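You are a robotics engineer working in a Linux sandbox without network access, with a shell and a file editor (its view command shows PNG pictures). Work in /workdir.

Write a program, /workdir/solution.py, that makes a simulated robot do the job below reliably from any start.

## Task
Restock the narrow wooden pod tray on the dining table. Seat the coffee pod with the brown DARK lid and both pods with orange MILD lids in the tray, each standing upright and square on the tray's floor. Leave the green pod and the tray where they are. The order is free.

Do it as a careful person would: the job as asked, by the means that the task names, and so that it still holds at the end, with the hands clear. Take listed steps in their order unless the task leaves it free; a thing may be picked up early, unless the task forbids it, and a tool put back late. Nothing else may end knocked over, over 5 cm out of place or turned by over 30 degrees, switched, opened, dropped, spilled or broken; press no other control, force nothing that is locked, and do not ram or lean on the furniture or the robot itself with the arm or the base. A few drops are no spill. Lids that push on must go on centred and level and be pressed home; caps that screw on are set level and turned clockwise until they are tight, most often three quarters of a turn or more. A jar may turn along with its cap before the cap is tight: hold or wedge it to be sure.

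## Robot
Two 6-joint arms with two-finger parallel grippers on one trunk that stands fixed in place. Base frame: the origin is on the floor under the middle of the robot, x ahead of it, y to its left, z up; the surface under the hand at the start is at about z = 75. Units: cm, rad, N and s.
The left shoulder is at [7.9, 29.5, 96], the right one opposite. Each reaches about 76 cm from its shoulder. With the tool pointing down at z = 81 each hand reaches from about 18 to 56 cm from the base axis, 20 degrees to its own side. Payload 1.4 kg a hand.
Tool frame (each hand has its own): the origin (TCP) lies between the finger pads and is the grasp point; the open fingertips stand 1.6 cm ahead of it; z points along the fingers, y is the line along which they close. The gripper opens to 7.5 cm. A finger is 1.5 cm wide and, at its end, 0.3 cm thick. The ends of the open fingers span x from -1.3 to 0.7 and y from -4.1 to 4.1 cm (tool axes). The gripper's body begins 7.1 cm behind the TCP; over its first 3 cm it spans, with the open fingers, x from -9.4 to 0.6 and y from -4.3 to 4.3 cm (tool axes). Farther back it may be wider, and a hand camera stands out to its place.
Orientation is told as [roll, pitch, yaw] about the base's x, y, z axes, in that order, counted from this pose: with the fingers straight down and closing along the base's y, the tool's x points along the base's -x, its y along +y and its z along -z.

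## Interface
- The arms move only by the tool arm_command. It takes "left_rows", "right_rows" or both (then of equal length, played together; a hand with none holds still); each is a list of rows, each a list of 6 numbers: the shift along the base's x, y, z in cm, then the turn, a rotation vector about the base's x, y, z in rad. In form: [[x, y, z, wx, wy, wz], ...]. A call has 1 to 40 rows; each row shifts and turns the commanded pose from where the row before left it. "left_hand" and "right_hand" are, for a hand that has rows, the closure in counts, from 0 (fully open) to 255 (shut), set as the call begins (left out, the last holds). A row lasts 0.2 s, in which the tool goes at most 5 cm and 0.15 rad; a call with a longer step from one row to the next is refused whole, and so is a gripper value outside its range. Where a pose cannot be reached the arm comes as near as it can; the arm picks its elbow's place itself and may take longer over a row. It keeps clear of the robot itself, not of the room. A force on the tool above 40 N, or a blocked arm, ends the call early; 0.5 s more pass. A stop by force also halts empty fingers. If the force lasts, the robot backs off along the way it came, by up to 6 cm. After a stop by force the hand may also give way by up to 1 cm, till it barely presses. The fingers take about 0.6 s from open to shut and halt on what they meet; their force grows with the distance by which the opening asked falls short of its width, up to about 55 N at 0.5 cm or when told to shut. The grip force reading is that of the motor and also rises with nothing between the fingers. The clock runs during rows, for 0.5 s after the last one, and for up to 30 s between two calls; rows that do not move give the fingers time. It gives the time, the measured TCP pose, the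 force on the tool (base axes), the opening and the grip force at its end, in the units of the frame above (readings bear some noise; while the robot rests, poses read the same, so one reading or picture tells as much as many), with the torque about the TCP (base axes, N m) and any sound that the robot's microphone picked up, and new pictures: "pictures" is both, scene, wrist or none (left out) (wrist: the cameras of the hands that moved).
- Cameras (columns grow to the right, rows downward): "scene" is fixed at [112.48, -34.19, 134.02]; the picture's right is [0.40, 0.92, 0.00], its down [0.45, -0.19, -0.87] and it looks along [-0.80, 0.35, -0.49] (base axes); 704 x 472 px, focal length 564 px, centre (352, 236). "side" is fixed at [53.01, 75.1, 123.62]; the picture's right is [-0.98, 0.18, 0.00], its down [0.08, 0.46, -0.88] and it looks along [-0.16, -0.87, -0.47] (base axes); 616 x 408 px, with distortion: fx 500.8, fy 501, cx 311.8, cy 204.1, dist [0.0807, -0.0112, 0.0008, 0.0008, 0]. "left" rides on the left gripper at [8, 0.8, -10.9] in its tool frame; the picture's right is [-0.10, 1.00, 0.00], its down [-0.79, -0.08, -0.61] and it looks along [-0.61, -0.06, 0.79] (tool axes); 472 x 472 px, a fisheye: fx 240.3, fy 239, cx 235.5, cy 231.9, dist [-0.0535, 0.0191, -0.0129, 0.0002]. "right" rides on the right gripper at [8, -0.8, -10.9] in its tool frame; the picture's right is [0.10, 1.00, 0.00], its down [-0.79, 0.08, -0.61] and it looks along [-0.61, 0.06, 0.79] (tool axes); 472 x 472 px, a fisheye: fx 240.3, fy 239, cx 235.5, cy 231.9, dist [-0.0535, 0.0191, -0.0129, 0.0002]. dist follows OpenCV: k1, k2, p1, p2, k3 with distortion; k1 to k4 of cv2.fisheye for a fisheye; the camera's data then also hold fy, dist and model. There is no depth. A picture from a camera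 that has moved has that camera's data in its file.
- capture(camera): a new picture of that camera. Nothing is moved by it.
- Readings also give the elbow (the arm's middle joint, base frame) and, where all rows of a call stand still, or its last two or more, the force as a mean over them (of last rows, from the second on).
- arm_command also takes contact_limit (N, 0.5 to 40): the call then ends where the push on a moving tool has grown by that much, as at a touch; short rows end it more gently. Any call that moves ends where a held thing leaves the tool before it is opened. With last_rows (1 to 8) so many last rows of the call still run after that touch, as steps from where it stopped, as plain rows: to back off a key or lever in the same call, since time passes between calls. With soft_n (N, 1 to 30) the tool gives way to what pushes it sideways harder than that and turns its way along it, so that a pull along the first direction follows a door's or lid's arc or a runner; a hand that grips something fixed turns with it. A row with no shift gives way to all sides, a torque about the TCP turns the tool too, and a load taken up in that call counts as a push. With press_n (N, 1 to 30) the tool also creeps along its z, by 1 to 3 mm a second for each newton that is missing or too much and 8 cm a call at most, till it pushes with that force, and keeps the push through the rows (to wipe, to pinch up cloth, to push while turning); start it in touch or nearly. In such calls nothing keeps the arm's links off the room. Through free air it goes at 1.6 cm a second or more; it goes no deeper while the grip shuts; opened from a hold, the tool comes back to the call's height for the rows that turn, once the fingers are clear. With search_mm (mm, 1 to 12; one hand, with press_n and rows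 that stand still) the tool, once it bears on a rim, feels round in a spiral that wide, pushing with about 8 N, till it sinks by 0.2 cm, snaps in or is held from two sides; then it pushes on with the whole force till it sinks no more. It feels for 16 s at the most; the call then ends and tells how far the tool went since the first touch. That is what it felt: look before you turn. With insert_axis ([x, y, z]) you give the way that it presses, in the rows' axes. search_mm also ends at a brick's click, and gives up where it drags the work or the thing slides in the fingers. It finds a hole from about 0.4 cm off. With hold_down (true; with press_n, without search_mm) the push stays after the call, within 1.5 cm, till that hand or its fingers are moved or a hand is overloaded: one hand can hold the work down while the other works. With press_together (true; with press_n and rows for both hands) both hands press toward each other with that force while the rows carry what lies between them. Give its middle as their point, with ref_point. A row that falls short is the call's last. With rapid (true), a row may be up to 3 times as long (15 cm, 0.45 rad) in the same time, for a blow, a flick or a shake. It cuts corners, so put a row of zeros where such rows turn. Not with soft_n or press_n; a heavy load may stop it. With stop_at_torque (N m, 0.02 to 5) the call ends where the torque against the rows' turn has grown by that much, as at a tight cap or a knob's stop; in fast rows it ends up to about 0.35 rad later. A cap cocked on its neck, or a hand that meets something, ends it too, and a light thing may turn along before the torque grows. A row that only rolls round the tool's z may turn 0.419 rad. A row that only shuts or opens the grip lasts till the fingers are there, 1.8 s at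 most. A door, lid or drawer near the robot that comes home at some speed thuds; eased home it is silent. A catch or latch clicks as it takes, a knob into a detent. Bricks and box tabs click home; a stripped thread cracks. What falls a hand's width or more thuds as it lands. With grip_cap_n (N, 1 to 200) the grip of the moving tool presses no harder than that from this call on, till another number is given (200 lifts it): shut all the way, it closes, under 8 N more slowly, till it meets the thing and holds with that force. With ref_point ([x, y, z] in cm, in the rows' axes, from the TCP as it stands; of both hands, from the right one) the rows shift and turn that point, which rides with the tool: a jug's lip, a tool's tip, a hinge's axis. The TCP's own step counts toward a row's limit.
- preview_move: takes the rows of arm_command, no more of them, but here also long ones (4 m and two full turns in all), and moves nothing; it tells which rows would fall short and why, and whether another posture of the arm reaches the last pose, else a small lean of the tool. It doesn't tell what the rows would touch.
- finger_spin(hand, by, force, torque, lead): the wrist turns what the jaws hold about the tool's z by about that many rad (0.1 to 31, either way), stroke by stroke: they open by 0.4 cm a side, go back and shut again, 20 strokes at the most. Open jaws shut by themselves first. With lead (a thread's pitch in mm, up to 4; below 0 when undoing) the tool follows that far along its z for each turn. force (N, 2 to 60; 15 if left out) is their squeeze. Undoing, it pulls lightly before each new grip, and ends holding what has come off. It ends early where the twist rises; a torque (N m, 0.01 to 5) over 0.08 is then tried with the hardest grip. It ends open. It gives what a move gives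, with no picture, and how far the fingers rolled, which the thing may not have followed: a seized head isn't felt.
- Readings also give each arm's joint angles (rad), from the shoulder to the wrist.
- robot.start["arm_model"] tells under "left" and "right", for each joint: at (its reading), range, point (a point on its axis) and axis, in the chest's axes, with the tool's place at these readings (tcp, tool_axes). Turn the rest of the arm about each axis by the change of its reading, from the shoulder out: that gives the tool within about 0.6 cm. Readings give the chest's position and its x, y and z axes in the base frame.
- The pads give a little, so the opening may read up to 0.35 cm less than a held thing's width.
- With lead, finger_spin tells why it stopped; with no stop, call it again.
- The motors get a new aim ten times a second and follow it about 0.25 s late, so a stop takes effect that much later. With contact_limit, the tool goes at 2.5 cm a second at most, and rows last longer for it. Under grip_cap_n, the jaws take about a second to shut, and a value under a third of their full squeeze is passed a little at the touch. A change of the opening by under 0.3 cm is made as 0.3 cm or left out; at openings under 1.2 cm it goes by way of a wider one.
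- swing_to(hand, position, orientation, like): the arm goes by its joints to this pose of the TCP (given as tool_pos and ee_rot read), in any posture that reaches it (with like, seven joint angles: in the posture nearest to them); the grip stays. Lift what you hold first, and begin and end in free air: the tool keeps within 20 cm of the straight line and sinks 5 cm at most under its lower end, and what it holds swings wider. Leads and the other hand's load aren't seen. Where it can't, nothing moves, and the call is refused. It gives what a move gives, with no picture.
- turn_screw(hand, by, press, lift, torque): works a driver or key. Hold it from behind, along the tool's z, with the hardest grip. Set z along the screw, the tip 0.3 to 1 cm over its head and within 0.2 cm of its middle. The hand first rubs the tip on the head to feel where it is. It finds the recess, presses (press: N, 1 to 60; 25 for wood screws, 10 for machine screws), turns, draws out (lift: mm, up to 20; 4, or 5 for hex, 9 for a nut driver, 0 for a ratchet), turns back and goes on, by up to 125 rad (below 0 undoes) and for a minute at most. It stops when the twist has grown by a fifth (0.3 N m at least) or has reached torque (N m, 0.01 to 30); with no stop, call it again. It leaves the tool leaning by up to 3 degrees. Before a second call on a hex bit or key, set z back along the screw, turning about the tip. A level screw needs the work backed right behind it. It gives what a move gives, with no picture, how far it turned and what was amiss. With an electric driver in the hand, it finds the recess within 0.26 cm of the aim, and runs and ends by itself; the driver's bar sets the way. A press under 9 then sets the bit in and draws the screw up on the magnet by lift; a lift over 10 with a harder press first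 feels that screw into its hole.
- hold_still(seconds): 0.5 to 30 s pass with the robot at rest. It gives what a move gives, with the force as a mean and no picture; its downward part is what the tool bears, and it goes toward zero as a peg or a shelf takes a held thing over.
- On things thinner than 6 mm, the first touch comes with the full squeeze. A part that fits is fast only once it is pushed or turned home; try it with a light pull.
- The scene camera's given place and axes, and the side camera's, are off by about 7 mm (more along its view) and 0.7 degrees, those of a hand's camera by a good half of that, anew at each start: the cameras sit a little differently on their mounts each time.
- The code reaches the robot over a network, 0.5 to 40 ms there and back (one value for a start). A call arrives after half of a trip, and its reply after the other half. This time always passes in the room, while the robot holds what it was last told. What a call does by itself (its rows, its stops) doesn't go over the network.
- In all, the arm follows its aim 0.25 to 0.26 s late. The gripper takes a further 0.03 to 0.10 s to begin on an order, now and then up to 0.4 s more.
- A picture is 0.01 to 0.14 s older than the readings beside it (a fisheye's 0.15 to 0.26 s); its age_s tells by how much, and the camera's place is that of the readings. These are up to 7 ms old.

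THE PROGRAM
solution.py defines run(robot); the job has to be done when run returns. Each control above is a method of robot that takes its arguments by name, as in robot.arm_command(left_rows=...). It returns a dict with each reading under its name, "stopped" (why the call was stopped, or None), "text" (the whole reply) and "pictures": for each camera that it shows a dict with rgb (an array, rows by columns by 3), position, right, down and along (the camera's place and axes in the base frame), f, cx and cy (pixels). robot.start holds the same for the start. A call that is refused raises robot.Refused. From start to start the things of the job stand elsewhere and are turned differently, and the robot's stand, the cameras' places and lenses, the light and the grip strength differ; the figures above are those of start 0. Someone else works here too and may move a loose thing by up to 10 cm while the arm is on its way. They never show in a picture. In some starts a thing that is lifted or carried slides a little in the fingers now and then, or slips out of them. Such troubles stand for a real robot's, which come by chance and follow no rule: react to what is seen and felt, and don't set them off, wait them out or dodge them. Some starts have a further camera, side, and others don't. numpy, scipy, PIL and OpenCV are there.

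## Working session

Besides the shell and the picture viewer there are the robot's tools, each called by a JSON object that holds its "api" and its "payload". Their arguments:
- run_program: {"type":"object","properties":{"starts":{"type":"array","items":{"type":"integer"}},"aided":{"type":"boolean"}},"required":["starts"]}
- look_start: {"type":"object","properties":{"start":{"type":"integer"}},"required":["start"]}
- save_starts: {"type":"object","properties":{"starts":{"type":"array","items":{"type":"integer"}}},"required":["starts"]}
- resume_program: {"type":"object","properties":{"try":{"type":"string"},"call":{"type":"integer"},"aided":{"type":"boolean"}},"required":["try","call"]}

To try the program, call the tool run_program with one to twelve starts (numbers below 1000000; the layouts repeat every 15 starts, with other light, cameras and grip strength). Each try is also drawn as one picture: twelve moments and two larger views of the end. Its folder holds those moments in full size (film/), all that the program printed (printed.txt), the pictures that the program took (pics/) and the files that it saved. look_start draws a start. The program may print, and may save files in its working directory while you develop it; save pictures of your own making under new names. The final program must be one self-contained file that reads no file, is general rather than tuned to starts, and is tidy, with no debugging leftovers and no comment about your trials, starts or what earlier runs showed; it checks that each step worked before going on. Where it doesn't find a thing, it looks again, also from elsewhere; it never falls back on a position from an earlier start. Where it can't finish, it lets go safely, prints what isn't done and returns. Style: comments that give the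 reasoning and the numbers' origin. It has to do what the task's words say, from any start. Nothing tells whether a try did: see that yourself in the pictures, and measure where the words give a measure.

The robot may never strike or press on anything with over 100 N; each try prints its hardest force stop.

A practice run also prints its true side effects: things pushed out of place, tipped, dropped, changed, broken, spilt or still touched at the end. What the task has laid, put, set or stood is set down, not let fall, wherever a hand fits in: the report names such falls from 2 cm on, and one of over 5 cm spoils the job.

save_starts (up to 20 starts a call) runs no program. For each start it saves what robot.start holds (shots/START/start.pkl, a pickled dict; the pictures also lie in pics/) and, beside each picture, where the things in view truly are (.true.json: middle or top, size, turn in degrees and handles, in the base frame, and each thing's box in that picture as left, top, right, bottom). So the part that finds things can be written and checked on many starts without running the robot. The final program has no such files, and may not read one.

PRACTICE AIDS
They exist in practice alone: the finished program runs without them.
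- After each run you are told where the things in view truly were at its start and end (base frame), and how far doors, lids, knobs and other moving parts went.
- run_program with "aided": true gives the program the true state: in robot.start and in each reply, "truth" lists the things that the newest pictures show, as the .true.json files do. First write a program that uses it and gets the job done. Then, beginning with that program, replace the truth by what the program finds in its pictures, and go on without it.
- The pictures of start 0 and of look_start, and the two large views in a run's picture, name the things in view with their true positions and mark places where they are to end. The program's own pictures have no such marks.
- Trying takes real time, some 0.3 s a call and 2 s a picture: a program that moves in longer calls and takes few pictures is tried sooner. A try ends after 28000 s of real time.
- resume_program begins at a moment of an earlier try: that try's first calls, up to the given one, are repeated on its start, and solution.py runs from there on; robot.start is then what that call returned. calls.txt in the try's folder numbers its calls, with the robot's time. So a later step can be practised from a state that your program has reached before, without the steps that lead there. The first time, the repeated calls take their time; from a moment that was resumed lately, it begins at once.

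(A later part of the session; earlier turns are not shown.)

View /workdir/dev/m0.png

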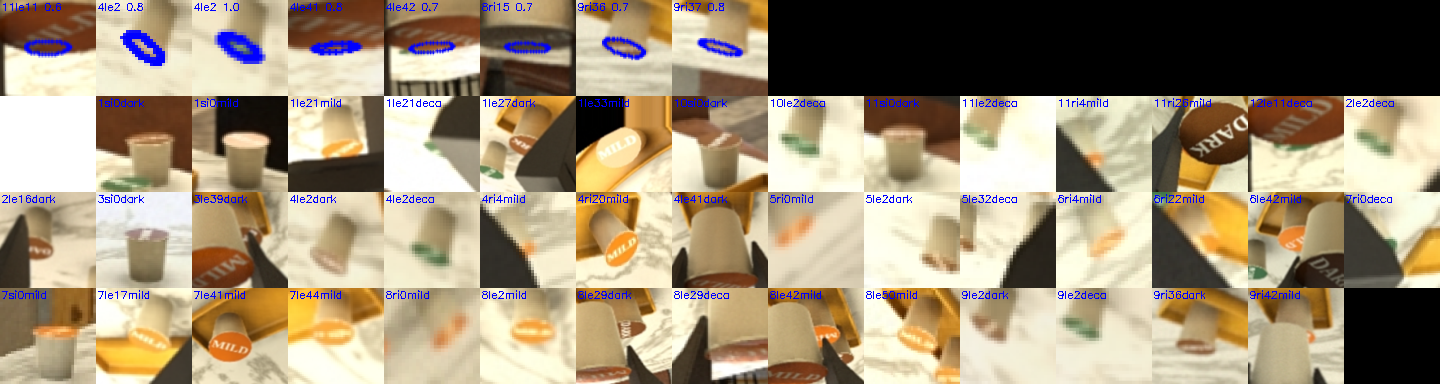

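```bash
cd /workdir; ls; ls dev dev/parts runs; cat dev/mk.sh; wc -l dev/parts/* dev/aided1.py
```

```text
dev
pics
runs
shots
solution.py
start0
dev:
aided1.py
col.py
col2.py
data.py
fing.py
geo.py
inhand.py
kin.py
m0.png
m1.png
m2.py
m3.py
mk.sh
parts
rep.py
rows.pkl
show.py
sol.py
summ.py
tcal.py
tlook.py
tplan.py

dev/parts:
10_head.py
20_view.py
30_things.py
40_hand.py

runs:
002_start0
003_start1
003_start10
003_start11
003_start12
003_start2
003_start3
003_start4
003_start5
003_start6
003_start7
003_start8
003_start9
cat /workdir/dev/parts/*.py > /workdir/dev/sol.py
   51 dev/parts/10_head.py
  152 dev/parts/20_view.py
  254 dev/parts/30_things.py
   63 dev/parts/40_hand.py
  177 dev/aided1.py
  697 total
```

```bash
cd /workdir; cat dev/parts/10_head.py dev/parts/20_view.py
```

```text
"""Seat the DARK pod and both MILD pods upright in the narrow wooden tray.

All cameras together give a map of the tray and the pods. A small planner picks
the hand, the lean of the tool and the place in the tray. Each grip and each
set-down is then steered by the hand's own camera, because the arm's readings
can be a centimetre and several degrees off. Lengths are in cm, angles in rad.
"""
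import itertools

import cv2
import numpy as np
from scipy.spatial.transform import Rotation

# ---------------------------------------------------------------- the things

TABLE_Z = 75.0                        # given; each view refines it for itself
POD_HEIGHT, POD_RADIUS = 4.6, 2.3     # a pod is a tapered cup with a foil lid
LID_RADIUS = 2.25                     # the coloured part, within a pale rim
NECK_RADIUS, FOOT_RADIUS = 2.2, 1.7   # the cup under its rim and at its foot
TRAY_SIZE = np.array([24.0, 7.5, 2.0])
TRAY_WALL, TRAY_FLOOR = 0.7, 0.5      # so it is 22.6 x 6.1 inside
TRAY_CORNER = 1.0
# Nothing beyond this patch of table is within either arm's reach.
WORK_X, WORK_Y = (16.0, 82.0), (-56.0, 56.0)

UP = np.array([0.0, 0.0, 1.0])
TOOL_DOWN = np.diag([-1.0, 1.0, -1.0])   # the tool's axes at zero roll, pitch, yaw
SIDE = {"left": 1, "right": -1}


def turn(vector):
    return Rotation.from_rotvec(vector).as_matrix()


def unit(vectors):
    return vectors / (np.linalg.norm(vectors, axis=-1, keepdims=True) + 1e-12)


def ramp(values, low, high):
    """A soft threshold: 0 up to low, 1 from high on."""
    return np.clip((values - low) / (high - low), 0, 1)


def circle(radius, z, angles):
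    return np.stack([radius * np.cos(angles), radius * np.sin(angles), np.full(np.shape(angles), z)], -1)


def apart(a, b):
    """The distance between two points, seen from above."""
    return float(np.hypot(a[0] - b[0], a[1] - b[1]))


# ------------------------------------------------------------------ pictures

class View:
    """One picture: its camera, its colour maps, and a correction of its pose.

    The correction (fix) is a tilt about the base's x and y around a pivot, and
    a lift. It makes the table lie level at TABLE_Z. For a hand's camera the
    pivot is the TCP, so what is measured near the fingers holds for the arm's
    readings, however far off these are.
    """

    def __init__(self, picture, hand=None):
        self.lens = picture
        if hand is None:
            self.origin = np.array(picture["position"], float)
            self.axes = np.array([picture[k] for k in ("right", "down", "along")], float).T
            self.pivot = self.origin
            self.doubt = np.array([0.012, 0.012, 0.7])      # given: 0.7 degrees, 7 mm
            self.expected = np.zeros(3)
        else:
            self.origin = hand.position + hand.axes @ hand.camera_origin
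            self.axes = hand.axes @ hand.camera_axes
            self.pivot = hand.position
            self.doubt = np.array([0.05, 0.05, 0.5])        # given: 2 to 6 degrees, some mm
            self.expected = np.zeros(3)
        self.fix = self.expected
        self.height, self.width = picture["rgb"].shape[:2]
        self.map_colours(picture["rgb"])
        if hand is not None:
            for finger in hand.finger_corners():
                self.hide(finger)

    def camera(self, fix=None):
        fix = self.fix if fix is None else fix
        tilt = turn([fix[0], fix[1], 0.0])
        return self.pivot + tilt @ (self.origin - self.pivot) + fix[2] * UP, tilt @ self.axes

    def eye(self):
        return self.camera()[0]

    def plausible(self):
        return bool((np.abs(self.fix) < 3.5 * self.doubt).all())

    def project(self, points, fix=None):
        origin, axes = self.camera(fix)
        x, y, z = np.moveaxis((points - origin) @ axes, -1, 0)
        lens, k = self.lens, self.lens.get("dist")
        if lens.get("model") == "fisheye":
            off = np.hypot(x, y) + 1e-9
            angle = np.arctan2(off, z)
            seen = np.minimum(angle, 1.35)      # the polynomial folds back far outside the picture
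            gain = (seen * np.polyval([k[3], k[2], k[1], k[0], 1], seen ** 2) + angle - seen) / off
            x, y = x * gain, y * gain
        else:
            x, y = x / np.maximum(z, 1e-3), y / np.maximum(z, 1e-3)
            if k is not None:
                r2 = np.minimum(x * x + y * y, 1.5)
                gain = np.polyval([k[4], k[1], k[0], 1], r2)
                x, y = (x * gain + 2 * k[2] * x * y + k[3] * (r2 + 2 * x * x),
                        y * gain + 2 * k[3] * x * y + k[2] * (r2 + 2 * y * y))
        return np.stack([lens["cx"] + lens["f"] * x, lens["cy"] + lens.get("fy", lens["f"]) * y], -1)

    def scale(self, point):
        """Pixels per cm at this point."""
        return self.lens["f"] / np.linalg.norm(point - self.eye(), axis=-1)

    @staticmethod
    def sample(image, pixels, outside=0.0):
        """The image's values at these pixels, which come in an array of any shape."""
        flat = np.clip(pixels.reshape(-1, 2), -9, 9999).astype(np.float32)
        rows = np.pad(flat, ((0, -len(flat) % 256), (0, 0))).reshape(-1, 256, 2)
        values = cv2.remap(image, rows, None, cv2.INTER_LINEAR, borderValue=(outside,) * 3)
        return values.reshape(-1, *image.shape[2:])[:len(flat)].reshape(pixels.shape[:-1] + image.shape[2:])

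    def table_white(self, rgb):
        """The marble's colour in this picture, to take out exposure and cast."""
        x, y = np.meshgrid(np.arange(32.0, 80.0), np.arange(-45.0, 45.0))
        colours = self.sample(rgb, self.project(np.stack([x, y, x * 0 + TABLE_Z], -1))).reshape(-1, 3)
        colours = colours[colours.min(1) > 10]
        if len(colours) < 100:
            colours = rgb.reshape(-1, 3) + 1
        colours = colours[colours.min(1) > 0.6 * np.percentile(colours.min(1), 85)]
        unclipped = colours[colours.max(1) < 250]
        tints = unclipped if len(unclipped) > 20 else colours
        return np.median(tints / tints.mean(1, keepdims=True), 0) * np.median(colours.mean(1))

    def map_colours(self, rgb):
        """How much each pixel looks like a warm lid, the green lid, wood or table.

        (R - G) / (R - B) hardly changes under shadow or white glare. It is 0.33
        to 0.46 on the wood, 0.3 on a cup and 0.5 to 0.7 on orange and brown
        lids. Where the red channel clips, both drop, the more the paler they get.
        """
        raw = cv2.GaussianBlur(rgb.astype(np.float32), (0, 0), 0.7)
        self.colour = (raw / self.table_white(raw)).astype(np.float32)
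        r, g, b = np.moveaxis(self.colour, -1, 0)
        strength = (r - b) / (r + 0.1)
        hue = (r - g) / np.maximum(r - b, 1e-3)
        clipped = ramp(raw[..., 0], 244, 252) * np.interp(strength, [0.1, 0.2, 0.35, 0.7], [0, 0.2, 0.2, 0.06])
        # Clipped marble turns greenish when balanced, so green must show in the raw colours too.
        green = np.minimum((g - r) / (g + 0.1), (raw[..., 1] - raw[..., 0]) / (raw[..., 1] + 20) + 0.03)
        light = self.colour.mean(-1)
        self.maps = {
            "warm": ramp(hue + clipped, 0.45, 0.50) * ramp(strength, 0.04, 0.11),
            "green": ramp(green, 0.04, 0.10) * ramp(g - b, -0.04, 0.0),
            "wood": (1 - ramp(hue + np.minimum(clipped, 0.07), 0.45, 0.50)) * ramp(strength, 0.22, 0.40),
            "table": ramp(light, 0.38, 0.48) * (1 - ramp(strength, 0.15, 0.25)),
            "finger": (1 - ramp(light, 0.40, 0.60)) * (1 - ramp(strength, 0.20, 0.35)),
        }
        # The robot is black and grey; what lies behind it is unknown.
        self.hidden = ((light < 0.33) & (np.abs(strength) < 0.16) & (green < 0.08)).astype(np.float32)

    def hide(self, points, mask=None):
        """Mark what lies behind the convex body with these corners as unknown."""
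        mask = self.hidden if mask is None else mask
        hull = cv2.convexHull(np.clip(self.project(points), -2000, 2000).round().astype(np.int32))
        cv2.fillConvexPoly(mask, hull, 1.0)
        cv2.polylines(mask, [hull], True, 1.0, 2)

    def tells(self, points):
        """Which of these points on the table are seen steeply and closely enough to tell."""
        rays = unit(points - self.eye())
        steep = -rays[..., 2]
        return (steep > 0.14) & (steep * self.scale(points) > 1.0) & (rays @ self.camera()[1][:, 2] > 0.3)

    def find_edges(self, pixels, normals, reach, colour, hidden):
        """Along each outward normal, find where this colour ends, within reach pixels.

        The colour map tells which edge is meant; the steepest change of the
        plain colours next to it tells where it is, to a fraction of a pixel.
        Gives the offsets, which of them are edges, and which could be seen.
        """
        half = int(np.ceil(2 * reach))
        steps = np.arange(-half - 6, half + 7) * 0.5
        line = pixels[:, None] + normals[:, None] * steps[:, None]

        def band(values, first, last):
            return np.mean([values[:, 6 + k:7 + 2 * half + k] for k in range(first, last + 1)], 0)

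        likeness, rgb = self.sample(self.maps[colour], line), self.sample(self.colour, line)
        blocked = band(self.sample(hidden, line, 1.0), -2, 6) > 0.25
        drop = np.where(blocked, 0, band(likeness, -6, -2) - band(likeness, 2, 6))
        offsets = steps[6:-6]
        best = np.argmax(drop - 0.25 * np.abs(offsets) / reach, 1)
        slope = np.linalg.norm(band(rgb, 1, 2) - band(rgb, -2, -1), axis=-1)
        weight = slope ** 4 * (np.abs(offsets - offsets[best, None]) <= 2) + 1e-12
        rows = np.arange(len(best))
        contrast = np.linalg.norm(band(rgb, 2, 5) - band(rgb, -5, -2), axis=-1)
        found = (drop[rows, best] > 0.4) & (contrast[rows, best] > 0.09)
        return (weight * offsets).sum(1) / weight.sum(1), found, found | ~blocked[:, half]
```

```bash
cd /workdir; cat dev/parts/30_things.py
```

```text
# --------------------------------------------------- things and their outlines

FREE = 10.0     # a doubt so wide that it holds nothing back


class Thing:
    """A body of known shape at origin and axes, to be fitted to a picture.

    doubt says how far it may be from there (x, y, z and turns about them; 0
    is fixed). outline(eye) gives, in its own frame, points on its outline as
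    seen from the eye, the outline's direction there, and points inside it.
    """

    def __init__(self, origin, axes, doubt):
        self.origin, self.axes, self.doubt = np.array(origin, float), axes, np.array(doubt, float)
        # For each point of the outline, after a fit:
        self.on_edge = self.in_sight = np.zeros(1, bool)

    def support(self):
        """The share of its outline in sight that lies on an edge."""
        return self.on_edge.sum() / max(self.in_sight.sum(), 1)

    def world(self, points):
        return self.origin + points @ self.axes.T

    def local(self, points):
        return (points - self.origin) @ self.axes


class Pod(Thing):
    """Its origin is the middle of its lid, and its z points out of the lid."""

    def __init__(self, origin, colour, axes=np.eye(3), doubt=(FREE, FREE, 0.1, 0, 0, 0)):
        super().__init__(origin, axes, doubt)
        self.colour = colour

    def outline(self, eye):
        angles = np.linspace(0, 2 * np.pi, 40, endpoint=False)
        return circle(LID_RADIUS, 0, angles), circle(1, 0, angles + np.pi / 2), np.zeros((40, 3))

    def corners(self):
        angles = np.linspace(0, 2 * np.pi, 16, endpoint=False)
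        return self.world(np.vstack([circle(POD_RADIUS, 0, angles), circle(FOOT_RADIUS, -POD_HEIGHT, angles)]))

    def shows_letters(self, view):
        """Lids carry white letters, which lookalike patches of floor or chair lack."""
        angles = np.linspace(0, 2 * np.pi, 30, endpoint=False)
        spots = np.vstack([circle(radius, 0, angles) for radius in (0.3, 0.7, 1.1, 1.5, 1.8)])
        blue = view.sample(view.colour, view.project(self.world(spots)))[:, 2]
        return np.ptp(np.percentile(blue, [20, 92])) > 0.06 and np.percentile(blue, 92) > 0.25

    def foot(self):
        return self.origin - POD_HEIGHT * self.axes[:, 2]


class Tray(Thing):
    """Its origin is under its middle, on the table, and its x runs along it."""

    colour = "wood"

    def __init__(self, x, y, yaw, doubt=(FREE, FREE, 0, 0, 0, 1)):
        super().__init__([x, y, TABLE_Z], turn(yaw * UP), doubt)

    def outline(self, eye):
        a, b = TRAY_SIZE[:2] / 2 - TRAY_CORNER
        long, short = np.linspace(-a, a, 30), np.linspace(-b, b, 10)
        core = np.array([(x, s * b, 0) for s in (1, -1) for x in long]
                        + [(s * a, y, 0) for s in (1, -1) for y in short])
        out = np.repeat([[0, 1, 0], [0, -1, 0], [1, 0, 0], [-1, 0, 0]], [30, 30, 10, 10], axis=0)
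        points = core + TRAY_CORNER * out
        # A wall that faces the eye ends at its foot, any other at its top.
        points[:, 2] = np.where(((eye - points) * out).sum(1) > 0, 0.1, TRAY_SIZE[2] - 0.1)
        return points, np.cross(UP, out), points - out

    def pinned(self):
        """Did the fit find both long sides and an end?"""
        sides, ends = self.on_edge[:60].reshape(2, -1).sum(1), self.on_edge[60:].reshape(2, -1).sum(1)
        return self.support() > 0.7 and sides.min() >= 6 and sides.sum() >= 20 and ends.max() >= 3

    def holds(self, point, margin=0.0):
        """Is this point over the tray's floor, margin or more from its walls?"""
        return bool((np.abs(self.local(point)[:2]) < TRAY_SIZE[:2] / 2 - TRAY_WALL - margin).all())


def outline_pixels(view, thing):
    """A thing's outline in its own frame, in the picture, and its outward normals there."""
    points, along, inside = thing.outline(thing.local(view.eye()))
    pixels = view.project(thing.world(points))
    normals = unit(view.project(thing.world(points + 0.02 * along)) - pixels)[:, ::-1] * [1, -1]
    normals *= np.sign((normals * (pixels - view.project(thing.world(inside)))).sum(1))[:, None]
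    return points, pixels, normals


def fit(view, things, reaches, hidden=None):
    """Move the things, and correct the view, till their outlines lie on edges.

    There is one round for each reach (cm): look for edges that far from the
    outlines, then solve for the poses that meet them, weighed against the doubts.
    """
    hidden = view.hidden if hidden is None else hidden
    starts = [(thing.origin, thing.axes) for thing in things]
    doubt = np.concatenate([view.doubt] + [thing.doubt for thing in things])
    state = np.concatenate([view.fix - view.expected, np.zeros(6 * len(things))])
    free = np.flatnonzero(doubt)

    def pose(i, state):
        change = state[3 + 6 * i:9 + 6 * i]
        return starts[i][0] + change[:3], turn(change[3:]) @ starts[i][1]

    for reach in reaches:
        matches = []
        for i, thing in enumerate(things):
            points, pixels, normals = outline_pixels(view, thing)
            scale = view.scale(thing.world(points)).mean()
            mask = hidden
            if isinstance(thing, Tray):     # pods cover parts of the tray's outline
                mask = hidden.copy()
                for pod in things:
                    if isinstance(pod, Pod):
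                        view.hide(pod.corners(), mask)
            span = max(2.0, reach * scale)
            offsets, found, thing.in_sight = view.find_edges(pixels, normals, span, thing.colour, mask)
            thing.on_edge = found & (np.abs(offsets) < max(1.2, 0.1 * scale))
            goals = pixels + normals * offsets[:, None]
            matches.append((points[found], normals[found], goals[found], np.full(found.sum(), span / 4)))

        def misfit(state):
            parts = []
            for i, (points, normals, goals, _) in enumerate(matches):
                origin, axes = pose(i, state)
                parts.append(((view.project(origin + points @ axes.T, view.expected + state[:3]) - goals) * normals).sum(1))
            return np.concatenate(parts)

        spread = np.concatenate([match[3] for match in matches])
        error = misfit(state)
        slope = np.stack([(misfit(state + 1e-4 * np.eye(len(state))[k]) - error) / 1e-4 for k in free], 1)
        step = np.zeros(len(free))
        for widen in (3, 1.5, 1, 1):
            # Stray edges (letters, shadows) get little weight. Neighbouring points
            # share their errors, so each counts as good to three times the spread.
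            weight = 1 / (1 + ((error + slope @ step) / (widen * spread)) ** 2) / (3 * spread) ** 2
            normal = slope.T @ (slope * weight[:, None]) + np.diag(doubt[free] ** -2)
            step = -np.linalg.solve(normal, slope.T @ (weight * error) + state[free] / doubt[free] ** 2)
        state[free] += step
        view.fix = view.expected + state[:3]
        for i, thing in enumerate(things):
            thing.origin, thing.axes = pose(i, state)


def table_grid(step, z):
    x, y = np.meshgrid(np.arange(*WORK_X, step), np.arange(*WORK_Y, step), indexing="ij")
    return np.stack([x, y, np.full(x.shape, z)], -1)


def fit_tray(view, tray):
    """Fit the tray from a rough pose. If that fails, the view is left as it was.

    Its long sides hold it everywhere but lengthwise, so it is slid along them
    to where its whole outline has wood within and none without.
    """
    before = view.fix
    fit(view, [tray], (2.0, 1.5, 1.0, 0.6))
    start, best = tray.origin, (-np.inf, None)
    for shift in np.arange(-9, 9.1, 0.5):
        tray.origin = start + shift * tray.axes[:, 0]
        points, pixels, normals = outline_pixels(view, tray)
        depth = (0.3 * view.scale(tray.world(points)) + 1)[:, None] * normals
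        inner, outer = (view.sample(view.maps["wood"], pixels + s * depth) for s in (-1, 1))
        bare = view.sample(view.maps["table"], pixels - depth)
        shown = 1 - view.sample(view.hidden, pixels, 1.0)
        # Only an end can tell; the sides just must not run out over bare table.
        score = (shown * (inner - outer))[60:].sum() - (shown * bare).sum() - 0.1 * abs(shift)
        if score > best[0]:
            best = (score, tray.origin)
    tray.origin = best[1]
    fit(view, [tray], (0.8, 0.5, 0.3, 0.25, 0.25))
    if tray.pinned() and view.plausible():
        return tray
    view.fix = before
    return None


def find_tray(view):
    """Search the table for a wooden oblong with marble round it, and fit the tray."""
    cell = 0.5
    grid = table_grid(cell, TABLE_Z + TRAY_SIZE[2] / 2)
    pixels = view.project(grid)
    shown = (1 - view.sample(view.hidden, pixels, 1.0)) * view.tells(grid)
    wood, table = (view.sample(view.maps[k], pixels) * shown for k in ("wood", "table"))
    x, y = np.meshgrid(*[np.arange(-32, 33) * cell] * 2, indexing="ij")
    best = (0.0, None)
    for yaw in np.radians(np.arange(0, 180, 5)):
        beyond = np.maximum(np.abs(x * np.cos(yaw) + y * np.sin(yaw)) - TRAY_SIZE[0] / 2,
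                            np.abs(y * np.cos(yaw) - x * np.sin(yaw)) - TRAY_SIZE[1] / 2)
        inner, outer = (beyond < 0).astype(np.float32), ((beyond > 0.7) & (beyond < 2.7)).astype(np.float32)
        score = (cv2.filter2D(wood - 0.5 * table, -1, inner / inner.sum(), borderType=cv2.BORDER_CONSTANT)
                 + cv2.filter2D(0.3 * table - wood, -1, outer / outer.sum(), borderType=cv2.BORDER_CONSTANT))
        if score.max() > best[0]:
            best = (score.max(), (*grid.reshape(-1, 3)[score.argmax(), :2], yaw))
    return fit_tray(view, Tray(*best[1])) if best[0] > 0.35 else None


def find_lids(view, colour, axes, z, doubt):
    """Search the table for lids of this colour, turned by axes, with their middle at z."""
    spots = table_grid(0.5, z).reshape(-1, 3)
    rays = spots - view.eye()
    pixels = view.project(spots)
    # A lid seen at under 8 degrees is too thin to tell.
    keep = ((view.sample(cv2.blur(view.maps[colour], (7, 7)), pixels) > 0.2)
            & (-unit(rays) @ axes[:, 2] > 0.14) & view.tells(spots))
    if not keep.any():
        return []
    spots, pixels = spots[keep], pixels[keep]
    angles = np.linspace(0, 2 * np.pi, 20, endpoint=False)
    rim = view.project(spots[:, None] + circle(LID_RADIUS, 0, angles) @ axes.T) - pixels[:, None]
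    scores = 0
    for size in (0.85, 1.0, 1.18):      # an error in the camera's tilt changes the range
        inner, outer = (pixels[:, None] + rim * size * share for share in (0.78, 1.3))
        drop = view.sample(view.maps[colour], inner) - view.sample(view.maps[colour], outer)
        scores = np.maximum(scores, drop.mean(1))
    pods, before = [], view.fix
    for _ in range(12):
        k = int(np.argmax(scores))
        if scores[k] < 0.3:
            break
        scores[np.linalg.norm(spots - spots[k], axis=1) < 2.5] = 0
        pod = Pod(spots[k], colour, axes, doubt)
        fit(view, [pod], (0.8, 0.5, 0.3, 0.2, 0.2))
        real = view.plausible() and pod.support() > 0.6 and pod.in_sight.mean() > 0.55 and pod.shows_letters(view)
        # Undo this one lid's correction of the view, but keep the lid on its ray.
        (eye, fitted), view.fix = view.camera(), before
        ray = view.camera()[1] @ fitted.T @ (pod.origin - eye)
        pod.origin = view.eye() + ray * (z - view.eye()[2]) / min(ray[2], -1e-3)
        if real and all(apart(pod.origin, other.origin) > 3 for other in pods):
            pods.append(pod)
    return pods


def look(view):
    """The tray (or None) and the standing pods that this picture shows."""
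    tray = find_tray(view)
    pods = [pod for colour in ("warm", "green")
            for pod in find_lids(view, colour, np.eye(3), TABLE_Z + POD_HEIGHT, (FREE, FREE, 0.3, 0, 0, 0))]
    for pod in pods:
        if tray is not None and tray.holds(pod.origin):
            ray = pod.origin - view.eye()
            pod.origin = pod.origin + ray * TRAY_FLOOR / ray[2]
        pod.doubt[2] = 0.1
    things = pods + ([tray] if tray is not None else [])
    if things:
        fit(view, things, (0.6, 0.4, 0.25, 0.2, 0.2))
    return tray, pods
```

```bash
cd /workdir; cat dev/parts/40_hand.py; cat dev/aided1.py
```

```text
# ------------------------------------------------------------------ the hands

# One finger's outline as the hand's camera sees it, in the tool's frame with y
# counted from the finger's inner face: up the inner edge, over the tip, and
# down the outer edge. The tip is given; the slopes are measured in pictures.
FINGER_EDGE = np.array([[-3.1, 0, -2.0], [-0.8, 0, 1.6], [0.55, 0, 1.6], [0.55, 0.28, 1.6], [0.55, 0.95, -1.5]])
FINGER_BASE = np.array([[0.6, 2.2, -5.5], [0.6, 0, -7.0], [-7.0, 0, -5.5], [-7.0, 2.2, -5.5]])


class Fingers(Thing):
    """Both fingers, in a frame that has the tool's axes and the camera as its origin."""

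    colour = "finger"

    def __init__(self, hand):
        # Given: the camera sits about 4 mm and 0.4 degrees off on its mount.
        super().__init__(hand.position + hand.axes @ hand.camera_origin, hand.axes, [0.4] * 3 + [0.007] * 3)
        self.edges = [(FINGER_EDGE + [0, hand.width / 2, 0]) * [1, s, 1] - hand.camera_origin for s in (1, -1)]

    def outline(self, eye):
        points, along, inside = [], [], []
        for edge in self.edges:
            for a, b, count in zip(edge, edge[1:], (12, 5, 3, 14)):
                points += list(a + (b - a) * ((np.arange(count) + 0.5) / count)[:, None])
                along += [unit(b - a)] * count
                inside += [(edge[0] + edge[2] + edge[-1]) / 3] * count
        return np.array(points), np.array(along), np.array(inside)


class Hand:
    """One arm's readings and moves."""

    def __init__(self, robot, name):
        self.robot, self.name = robot, name
        self.read(robot.start)
        picture = robot.start["pictures"][name]
        self.camera_origin = (np.array(picture["position"]) - self.position) @ self.axes
        self.camera_axes = self.axes.T @ np.array([picture[k] for k in ("right", "down", "along")]).T
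        self.calibrated = False

    def read(self, reply):
        self.reply = reply
        self.position = np.array(reply[self.name + "_tool_pos"], float)
        self.axes = Rotation.from_euler("xyz", reply[self.name + "_ee_rot"]).as_matrix() @ TOOL_DOWN
        self.width = reply[self.name + "_gripper_width"]

    def finger_corners(self):
        corners = np.vstack([FINGER_EDGE, FINGER_BASE]) + [0, self.width / 2, 0]
        return [self.position + (corners * [1, s, 1]) @ self.axes.T for s in (1, -1)]

    def calibrate(self, picture):
        """Find where the camera truly sits on the hand, from how it sees the fingers."""
        view = View(picture, self)
        view.doubt = np.zeros(3)
        fingers = Fingers(self)
        fit(view, [fingers], (1.2, 0.8, 0.5, 0.3, 0.15, 0.15), np.zeros_like(view.hidden))
        self.fingers = fingers
        if fingers.support() > 0.7:
            self.camera_origin = self.camera_origin + fingers.local(view.origin)
            self.camera_axes = fingers.axes.T @ view.axes
            self.calibrated = True

import itertools, pickle
import numpy as np
from scipy.spatial.transform import Rotation
np.set_printoptions(precision=2,suppress=True,linewidth=160)
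TABLE_Z=75.;POD_R=2.3;POD_H=4.6;TRAY=np.array([24,7.5,2.]);FLOOR=.5
DOWN=np.diag([-1.,1,-1]);UP=np.array([0,0,1.])
SIDE={'left':1,'right':-1}
DEPTH=.8
LOG=[]
def tool_axes(yaw,tilt):
    yaw,tilt=np.broadcast_arrays(yaw,tilt)
    return Rotation.from_euler('ZY',np.stack([yaw,-tilt],-1)).as_matrix()@DOWN
def joint_margin(hand,p,R):
    P=p-16.63*R[...,2]-4.4*R[...,0]-[6,30*SIDE[hand],96]
    swing=np.arctan2(P[...,1],P[...,0])
    M=Rotation.from_rotvec(-swing[...,None]*UP).as_matrix()@R@DOWN
    pitch=np.arctan2(M[...,0,2],M[...,2,2]);lean=np.arcsin(np.clip(M[...,1,2],-1,1));roll=np.arctan2(M[...,1,0],M[...,1,1])
    r=np.hypot(P[...,0],P[...,1])-2+7.4*np.sin(pitch);z=P[...,2]+7.4*np.cos(pitch)
    span=np.hypot(r,z);a,b=26.4,25.22
    rise=np.arctan2(z,r)+np.arccos(np.clip((a*a+span**2-b*b)/(2*a*span),-1,1))
    bend=np.pi-np.arccos(np.clip((a*a+b*b-span**2)/(2*a*b),-1,1))
    q2=np.pi/2-rise;q4=bend+.24;q5=pitch+np.pi-q2-q4
    return np.min([(a+b-span)/10,q2+1.53,3.05-q4,1.53-abs(q5),1.53-abs(lean),2.05-abs(roll)],0)
def hand_points(width):
    pts=[]
    for z in np.arange(1.6,-7.2,-.87):
        back=np.interp(-z,[-1.6,1,3,5,5.7],[-1.1,-2.3,-3.8,-6,-8.5]);thick=np.interp(-z,[-1.6,5.7],[.35,2.3])
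        for x in np.linspace(back,.7,int(2+(.7-back)/1.3)):
            pts+=[(x,s*(width/2+t),z,0) for s in(1,-1) for t in(0,thick)]
    pts+=[(x,y,z,0) for x in(-9.4,-4.4,.6) for y in(-4.3,-2,0,2,4.3) for z in(-7.1,-10.1)]
    pts+=[(x,0,-11.7,1.) for x in (0,2,4,6)]+[(8.7,0,-11.8,2.3),(-4.4,0,-12,3.),(-8.5,0,-16.6,4.)]
    return np.array(pts)
OPEN_PTS=hand_points(7.5);HELD_PTS=hand_points(5.8)
def box_gap(q,half):
    d=np.abs(q)-half
    return np.linalg.norm(np.maximum(d,0),axis=-1)+np.minimum(d.max(-1),0)
def pod_gap(P,c):
    q=P-c
    return box_gap(np.stack([np.hypot(q[...,0],q[...,1]),q[...,2]],-1),[POD_R,POD_H/2])
def yawm(a): return Rotation.from_rotvec([0,0,a]).as_matrix()
def clearance(pts,p,R,pods,tray,placing):
    P=p+np.einsum('nij,kj->nki',R,pts[:,:3]);rad=pts[:,3]
    slack=np.where(pts[:,2]<-8,1.,0)
    g=[P[...,2]-TABLE_Z-rad+1,box_gap(P-[5,0,81.5],[10.5,44,4])-rad-.5]
    t=box_gap((P-tray[0])@yawm(tray[1]),TRAY/2)-rad-slack
    g.append(np.where(pts[:,2]>-3,9,t) if placing else t+.5)
    g+=[pod_gap(P,c)-rad-slack for c in pods]
    return np.min(g,0).min(-1)
YAWS=np.radians(np.arange(-150,151,7.5));TILTS=np.radians(np.arange(0,56,5.))
def options(hand,centre,pods,tray,placing):
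    Y,T=[a.ravel() for a in np.meshgrid(YAWS,TILTS)]
    R=tool_axes(Y,T);p=centre+UP*(POD_H/2-DEPTH)
    m=np.minimum(joint_margin(hand,p,R),joint_margin(hand,p+7*UP,R)+.03)
    cost=np.full(len(Y),np.inf);ok=m>.04
    if ok.any():
        c=clearance(HELD_PTS if placing else OPEN_PTS,p,R[ok],pods,tray,placing)
        rad=np.arctan2(p[1]-30*SIDE[hand],p[0]-6)
        cost[ok]=np.where(c>0.,np.maximum(2.5-c,0)**2+15*np.maximum(.25-m[ok],0)+.6*(Y[ok]-rad)**2+1.5*(T[ok]-.2)**2,np.inf)
    cost=cost.reshape(len(TILTS),-1)
    return cost.min(1),YAWS[cost.argmin(1)]
def plan(todo,fixed,tray,slots):
    best=(np.inf,None);memo={}
    def opt(hand,key,c,others,placing):
        near=tuple(tuple(o) for o in others if np.linalg.norm(o-c)<20)
        k=(hand,key,tuple(sorted(near)))
        if k not in memo: memo[k]=options(hand,c,[np.array(o) for o in near],tray,placing)
        return memo[k]
    for order in itertools.permutations(range(len(todo))):
        for ss in itertools.permutations(range(len(slots)),len(todo)):
            total=0;steps=[]
            for n,(i,s) in enumerate(zip(order,ss)):
                others=fixed+[todo[j] for j in order[n+1:]]+[slots[j] for j in ss[:n]]
                cand=[]
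                for hand in SIDE:
                    a,ya=opt(hand,('p',i),todo[i],others,False);b,yb=opt(hand,('s',s),slots[s],others,True)
                    k=np.argmin(a+b);cand.append((a[k]+b[k]+.01*np.linalg.norm(todo[i]-slots[s]),hand,i,s,TILTS[k],ya[k],yb[k]))
                steps.append(min(cand));total+=steps[-1][0]
            if total<best[0]: best=(total,steps)
    return best
class Hand:
    def __init__(s,robot,h):
        s.robot=robot;s.h=h;s.read(robot.start)
    def read(s,r):
        s.r=r;s.p=np.array(r[s.h+'_tool_pos']);s.R=Rotation.from_euler('xyz',r[s.h+'_ee_rot']).as_matrix()@DOWN;s.w=r[s.h+'_gripper_width']
    def go(s,p=None,R=None,step=3.,hold=1,grip=None,tag='',**kw):
        p=s.p if p is None else np.array(p,float);R=s.R if R is None else R
        w=Rotation.from_matrix(R@s.R.T).as_rotvec();d=p-s.p
        n=max(1,int(np.ceil(max(np.linalg.norm(d)/step,np.linalg.norm(w)/.12))))
        rows=[[float(v) for v in np.r_[d,w]/n]]*n+[[0.]*6]*hold
        if grip is not None: kw[s.h+'_hand']=grip
        r=s.robot.arm_command(**{s.h+'_rows':rows},**kw);s.read(r)
        extra=[l for l in r['text'].split('\n') if not l.startswith(('left_','right_','chest','clock','left joints','right joints'))]
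        print(tag,s.h[0],r['clock'],p,'err',s.p-p,np.degrees(Rotation.from_matrix(s.R@R.T).as_rotvec()),'F',r[s.h+'_force'],'w',s.w,r['stopped'] or '',extra or '')
        LOG.append((tag,s.h,{k:({c:{a:b for a,b in v[c].items() if a!='rgb'} for c in v} if k=='pictures' else v) for k,v in r.items()}))
        W.update(r)
        return r
class World:
    def __init__(s): s.pods=[];s.tray=None
    def update(s,r):
        if not r.get('pictures'): return
        for t in r['truth']:
            if 'centre' not in t: continue
            c=np.array(t['centre'])
            if t['name']=='pod tray':
                if s.tray is not None and np.linalg.norm(c-s.tray[0])>.3: print('   !!! tray moved',s.tray,c,t['yaw'])
                s.tray=(c,np.radians(t['yaw']));continue
        seen=[t for t in r['truth'] if 'coffee' in t['name']]
        for name in {t['name'] for t in seen}:
            new=[t for t in seen if t['name']==name];old=[p for p in s.pods if p['name']==name]
            cap=2 if 'mild' in name else 1
            for t in sorted(new,key=lambda t:min([np.linalg.norm(p['c']-t['centre']) for p in old]+[99])):
                c=np.array(t['centre']);near=min(old,key=lambda p:np.linalg.norm(p['c']-c)) if old else None
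                if near is None or (np.linalg.norm(near['c']-c)>1 and sum(p['name']==name for p in s.pods)<cap):
                    s.pods.append(dict(name=name,c=c,tilt=t['tilt'],held=False));continue
                old=[p for p in old if p is not near]
                if not near['held'] and np.linalg.norm(near['c']-c)>.4: print('   !!! moved',name,near['c'],c,t['tilt'])
                near['c']=c;near['tilt']=t['tilt']
W=World()
def in_tray(p):
    q=(p['c']-W.tray[0])@yawm(W.tray[1]);return abs(q[0])<10 and abs(q[1])<2 and p['tilt']<5
def park(h):
    h.go([h.p[0],h.p[1],max(h.p[2],92)],tag='raise')
    h.go([33,38*SIDE[h.h],98],tool_axes(-.3*SIDE[h.h],.2),step=4,pictures='both',tag='park')
def run(robot):
    W.__init__();LOG.clear()
    W.update(robot.start);LOG.append(('start','left',{k:({c:{a:b for a,b in v[c].items() if a!='rgb'} for c in v} if k=='pictures' else v) for k,v in robot.start.items()}))
    hands={h:Hand(robot,h) for h in SIDE}
    try: job(robot,hands)
    finally: pickle.dump(LOG,open('log.pkl','wb'))
def job(robot,hands):
    for h in hands.values(): park(h)
    last=None
    for attempt in range(6):
        todo=[p for p in W.pods if 'decaf' not in p['name'] and not in_tray(p) and p['tilt']<10]
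        if not todo: break
        fixed=[p['c'] for p in W.pods if not any(p is q for q in todo)]
        u=yawm(W.tray[1])[:,0]
        sl=[k for k in(-7.4,0,7.4) if all(np.linalg.norm((W.tray[0]+k*u-c)[:2])>5 for c in fixed)]
        slots=[W.tray[0]+k*u+UP*1.8 for k in sl]
        total,steps=plan([p['c'] for p in todo],fixed,W.tray,slots)
        if steps is None: print('NO PLAN');break
        print('PLAN',[(round(c,1),h,i,s,*np.degrees([t,a,b]).round().tolist()) for c,h,i,s,t,a,b in steps])
        _,hn,i,s,tilt,ya,yb=steps[0];h=hands[hn];pod=todo[i]
        if last is not None and last is not h: park(last)
        last=h
        g=lambda:pod['c']+UP*(POD_H/2-DEPTH)
        R=tool_axes(ya,tilt);c0=pod['c']
        h.go(g()+10*UP,R,step=4,pictures='both',tag='high')
        if np.linalg.norm(pod['c']-c0)>2: continue
        h.go(g()+4.5*UP,R,step=2,pictures='wrist',tag='near')
        if np.linalg.norm(pod['c']-c0)>2: h.go(h.p+8*UP,tag='up');continue
        h.go(g()+1.5*UP,R,step=1.5,tag='in')
        h.go(g(),R,step=1,pictures='wrist',tag='at')
        pod['held']=True
        h.go(hold=4,grip=255,grip_cap_n=10,pictures='wrist',tag='grip')
        off=h.p-pod['c']
        rel=lambda:print('      in hand',h.R.T@(pod['c']-h.p),pod['tilt'],pod['c'])
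        rel()
        R=tool_axes(yb,tilt)
        goal=lambda:W.tray[0]+sl[s]*yawm(W.tray[1])[:,0]+UP*1.8
        h.go(h.p+8*UP,step=2,pictures='wrist',tag='lift');rel()
        if h.w>3:
            h.go(np.r_[goal()[:2],h.p[2]],R,step=2.5,pictures='both',tag='over');rel()
        if h.w>3:
            h.go(h.p+goal()-pod['c']+3*UP,R,step=1.5,pictures='wrist',tag='low');rel()
        if h.w>3:
            h.go(h.p+goal()-pod['c']+1*UP,R,step=1,pictures='wrist',tag='lower');rel()
        if h.w>3:
            h.go(h.p+goal()-pod['c']-.5*UP,R,step=.4,pictures='wrist',tag='down');rel()
            h.go(hold=4,grip=58,pictures='wrist',tag='open');rel()
        else:
            print('   !!! lost');h.go(hold=4,grip=0,pictures='both',tag='lost');rel()
        h.go(h.p+11*UP,step=2,pictures='both',tag='up');rel()
        pod['held']=False
        h.go(hold=2,grip=0,tag='wide')
    park(last)
    print('END',[(p['name'],p['c'],p['tilt'],in_tray(p)) for p in W.pods])
```

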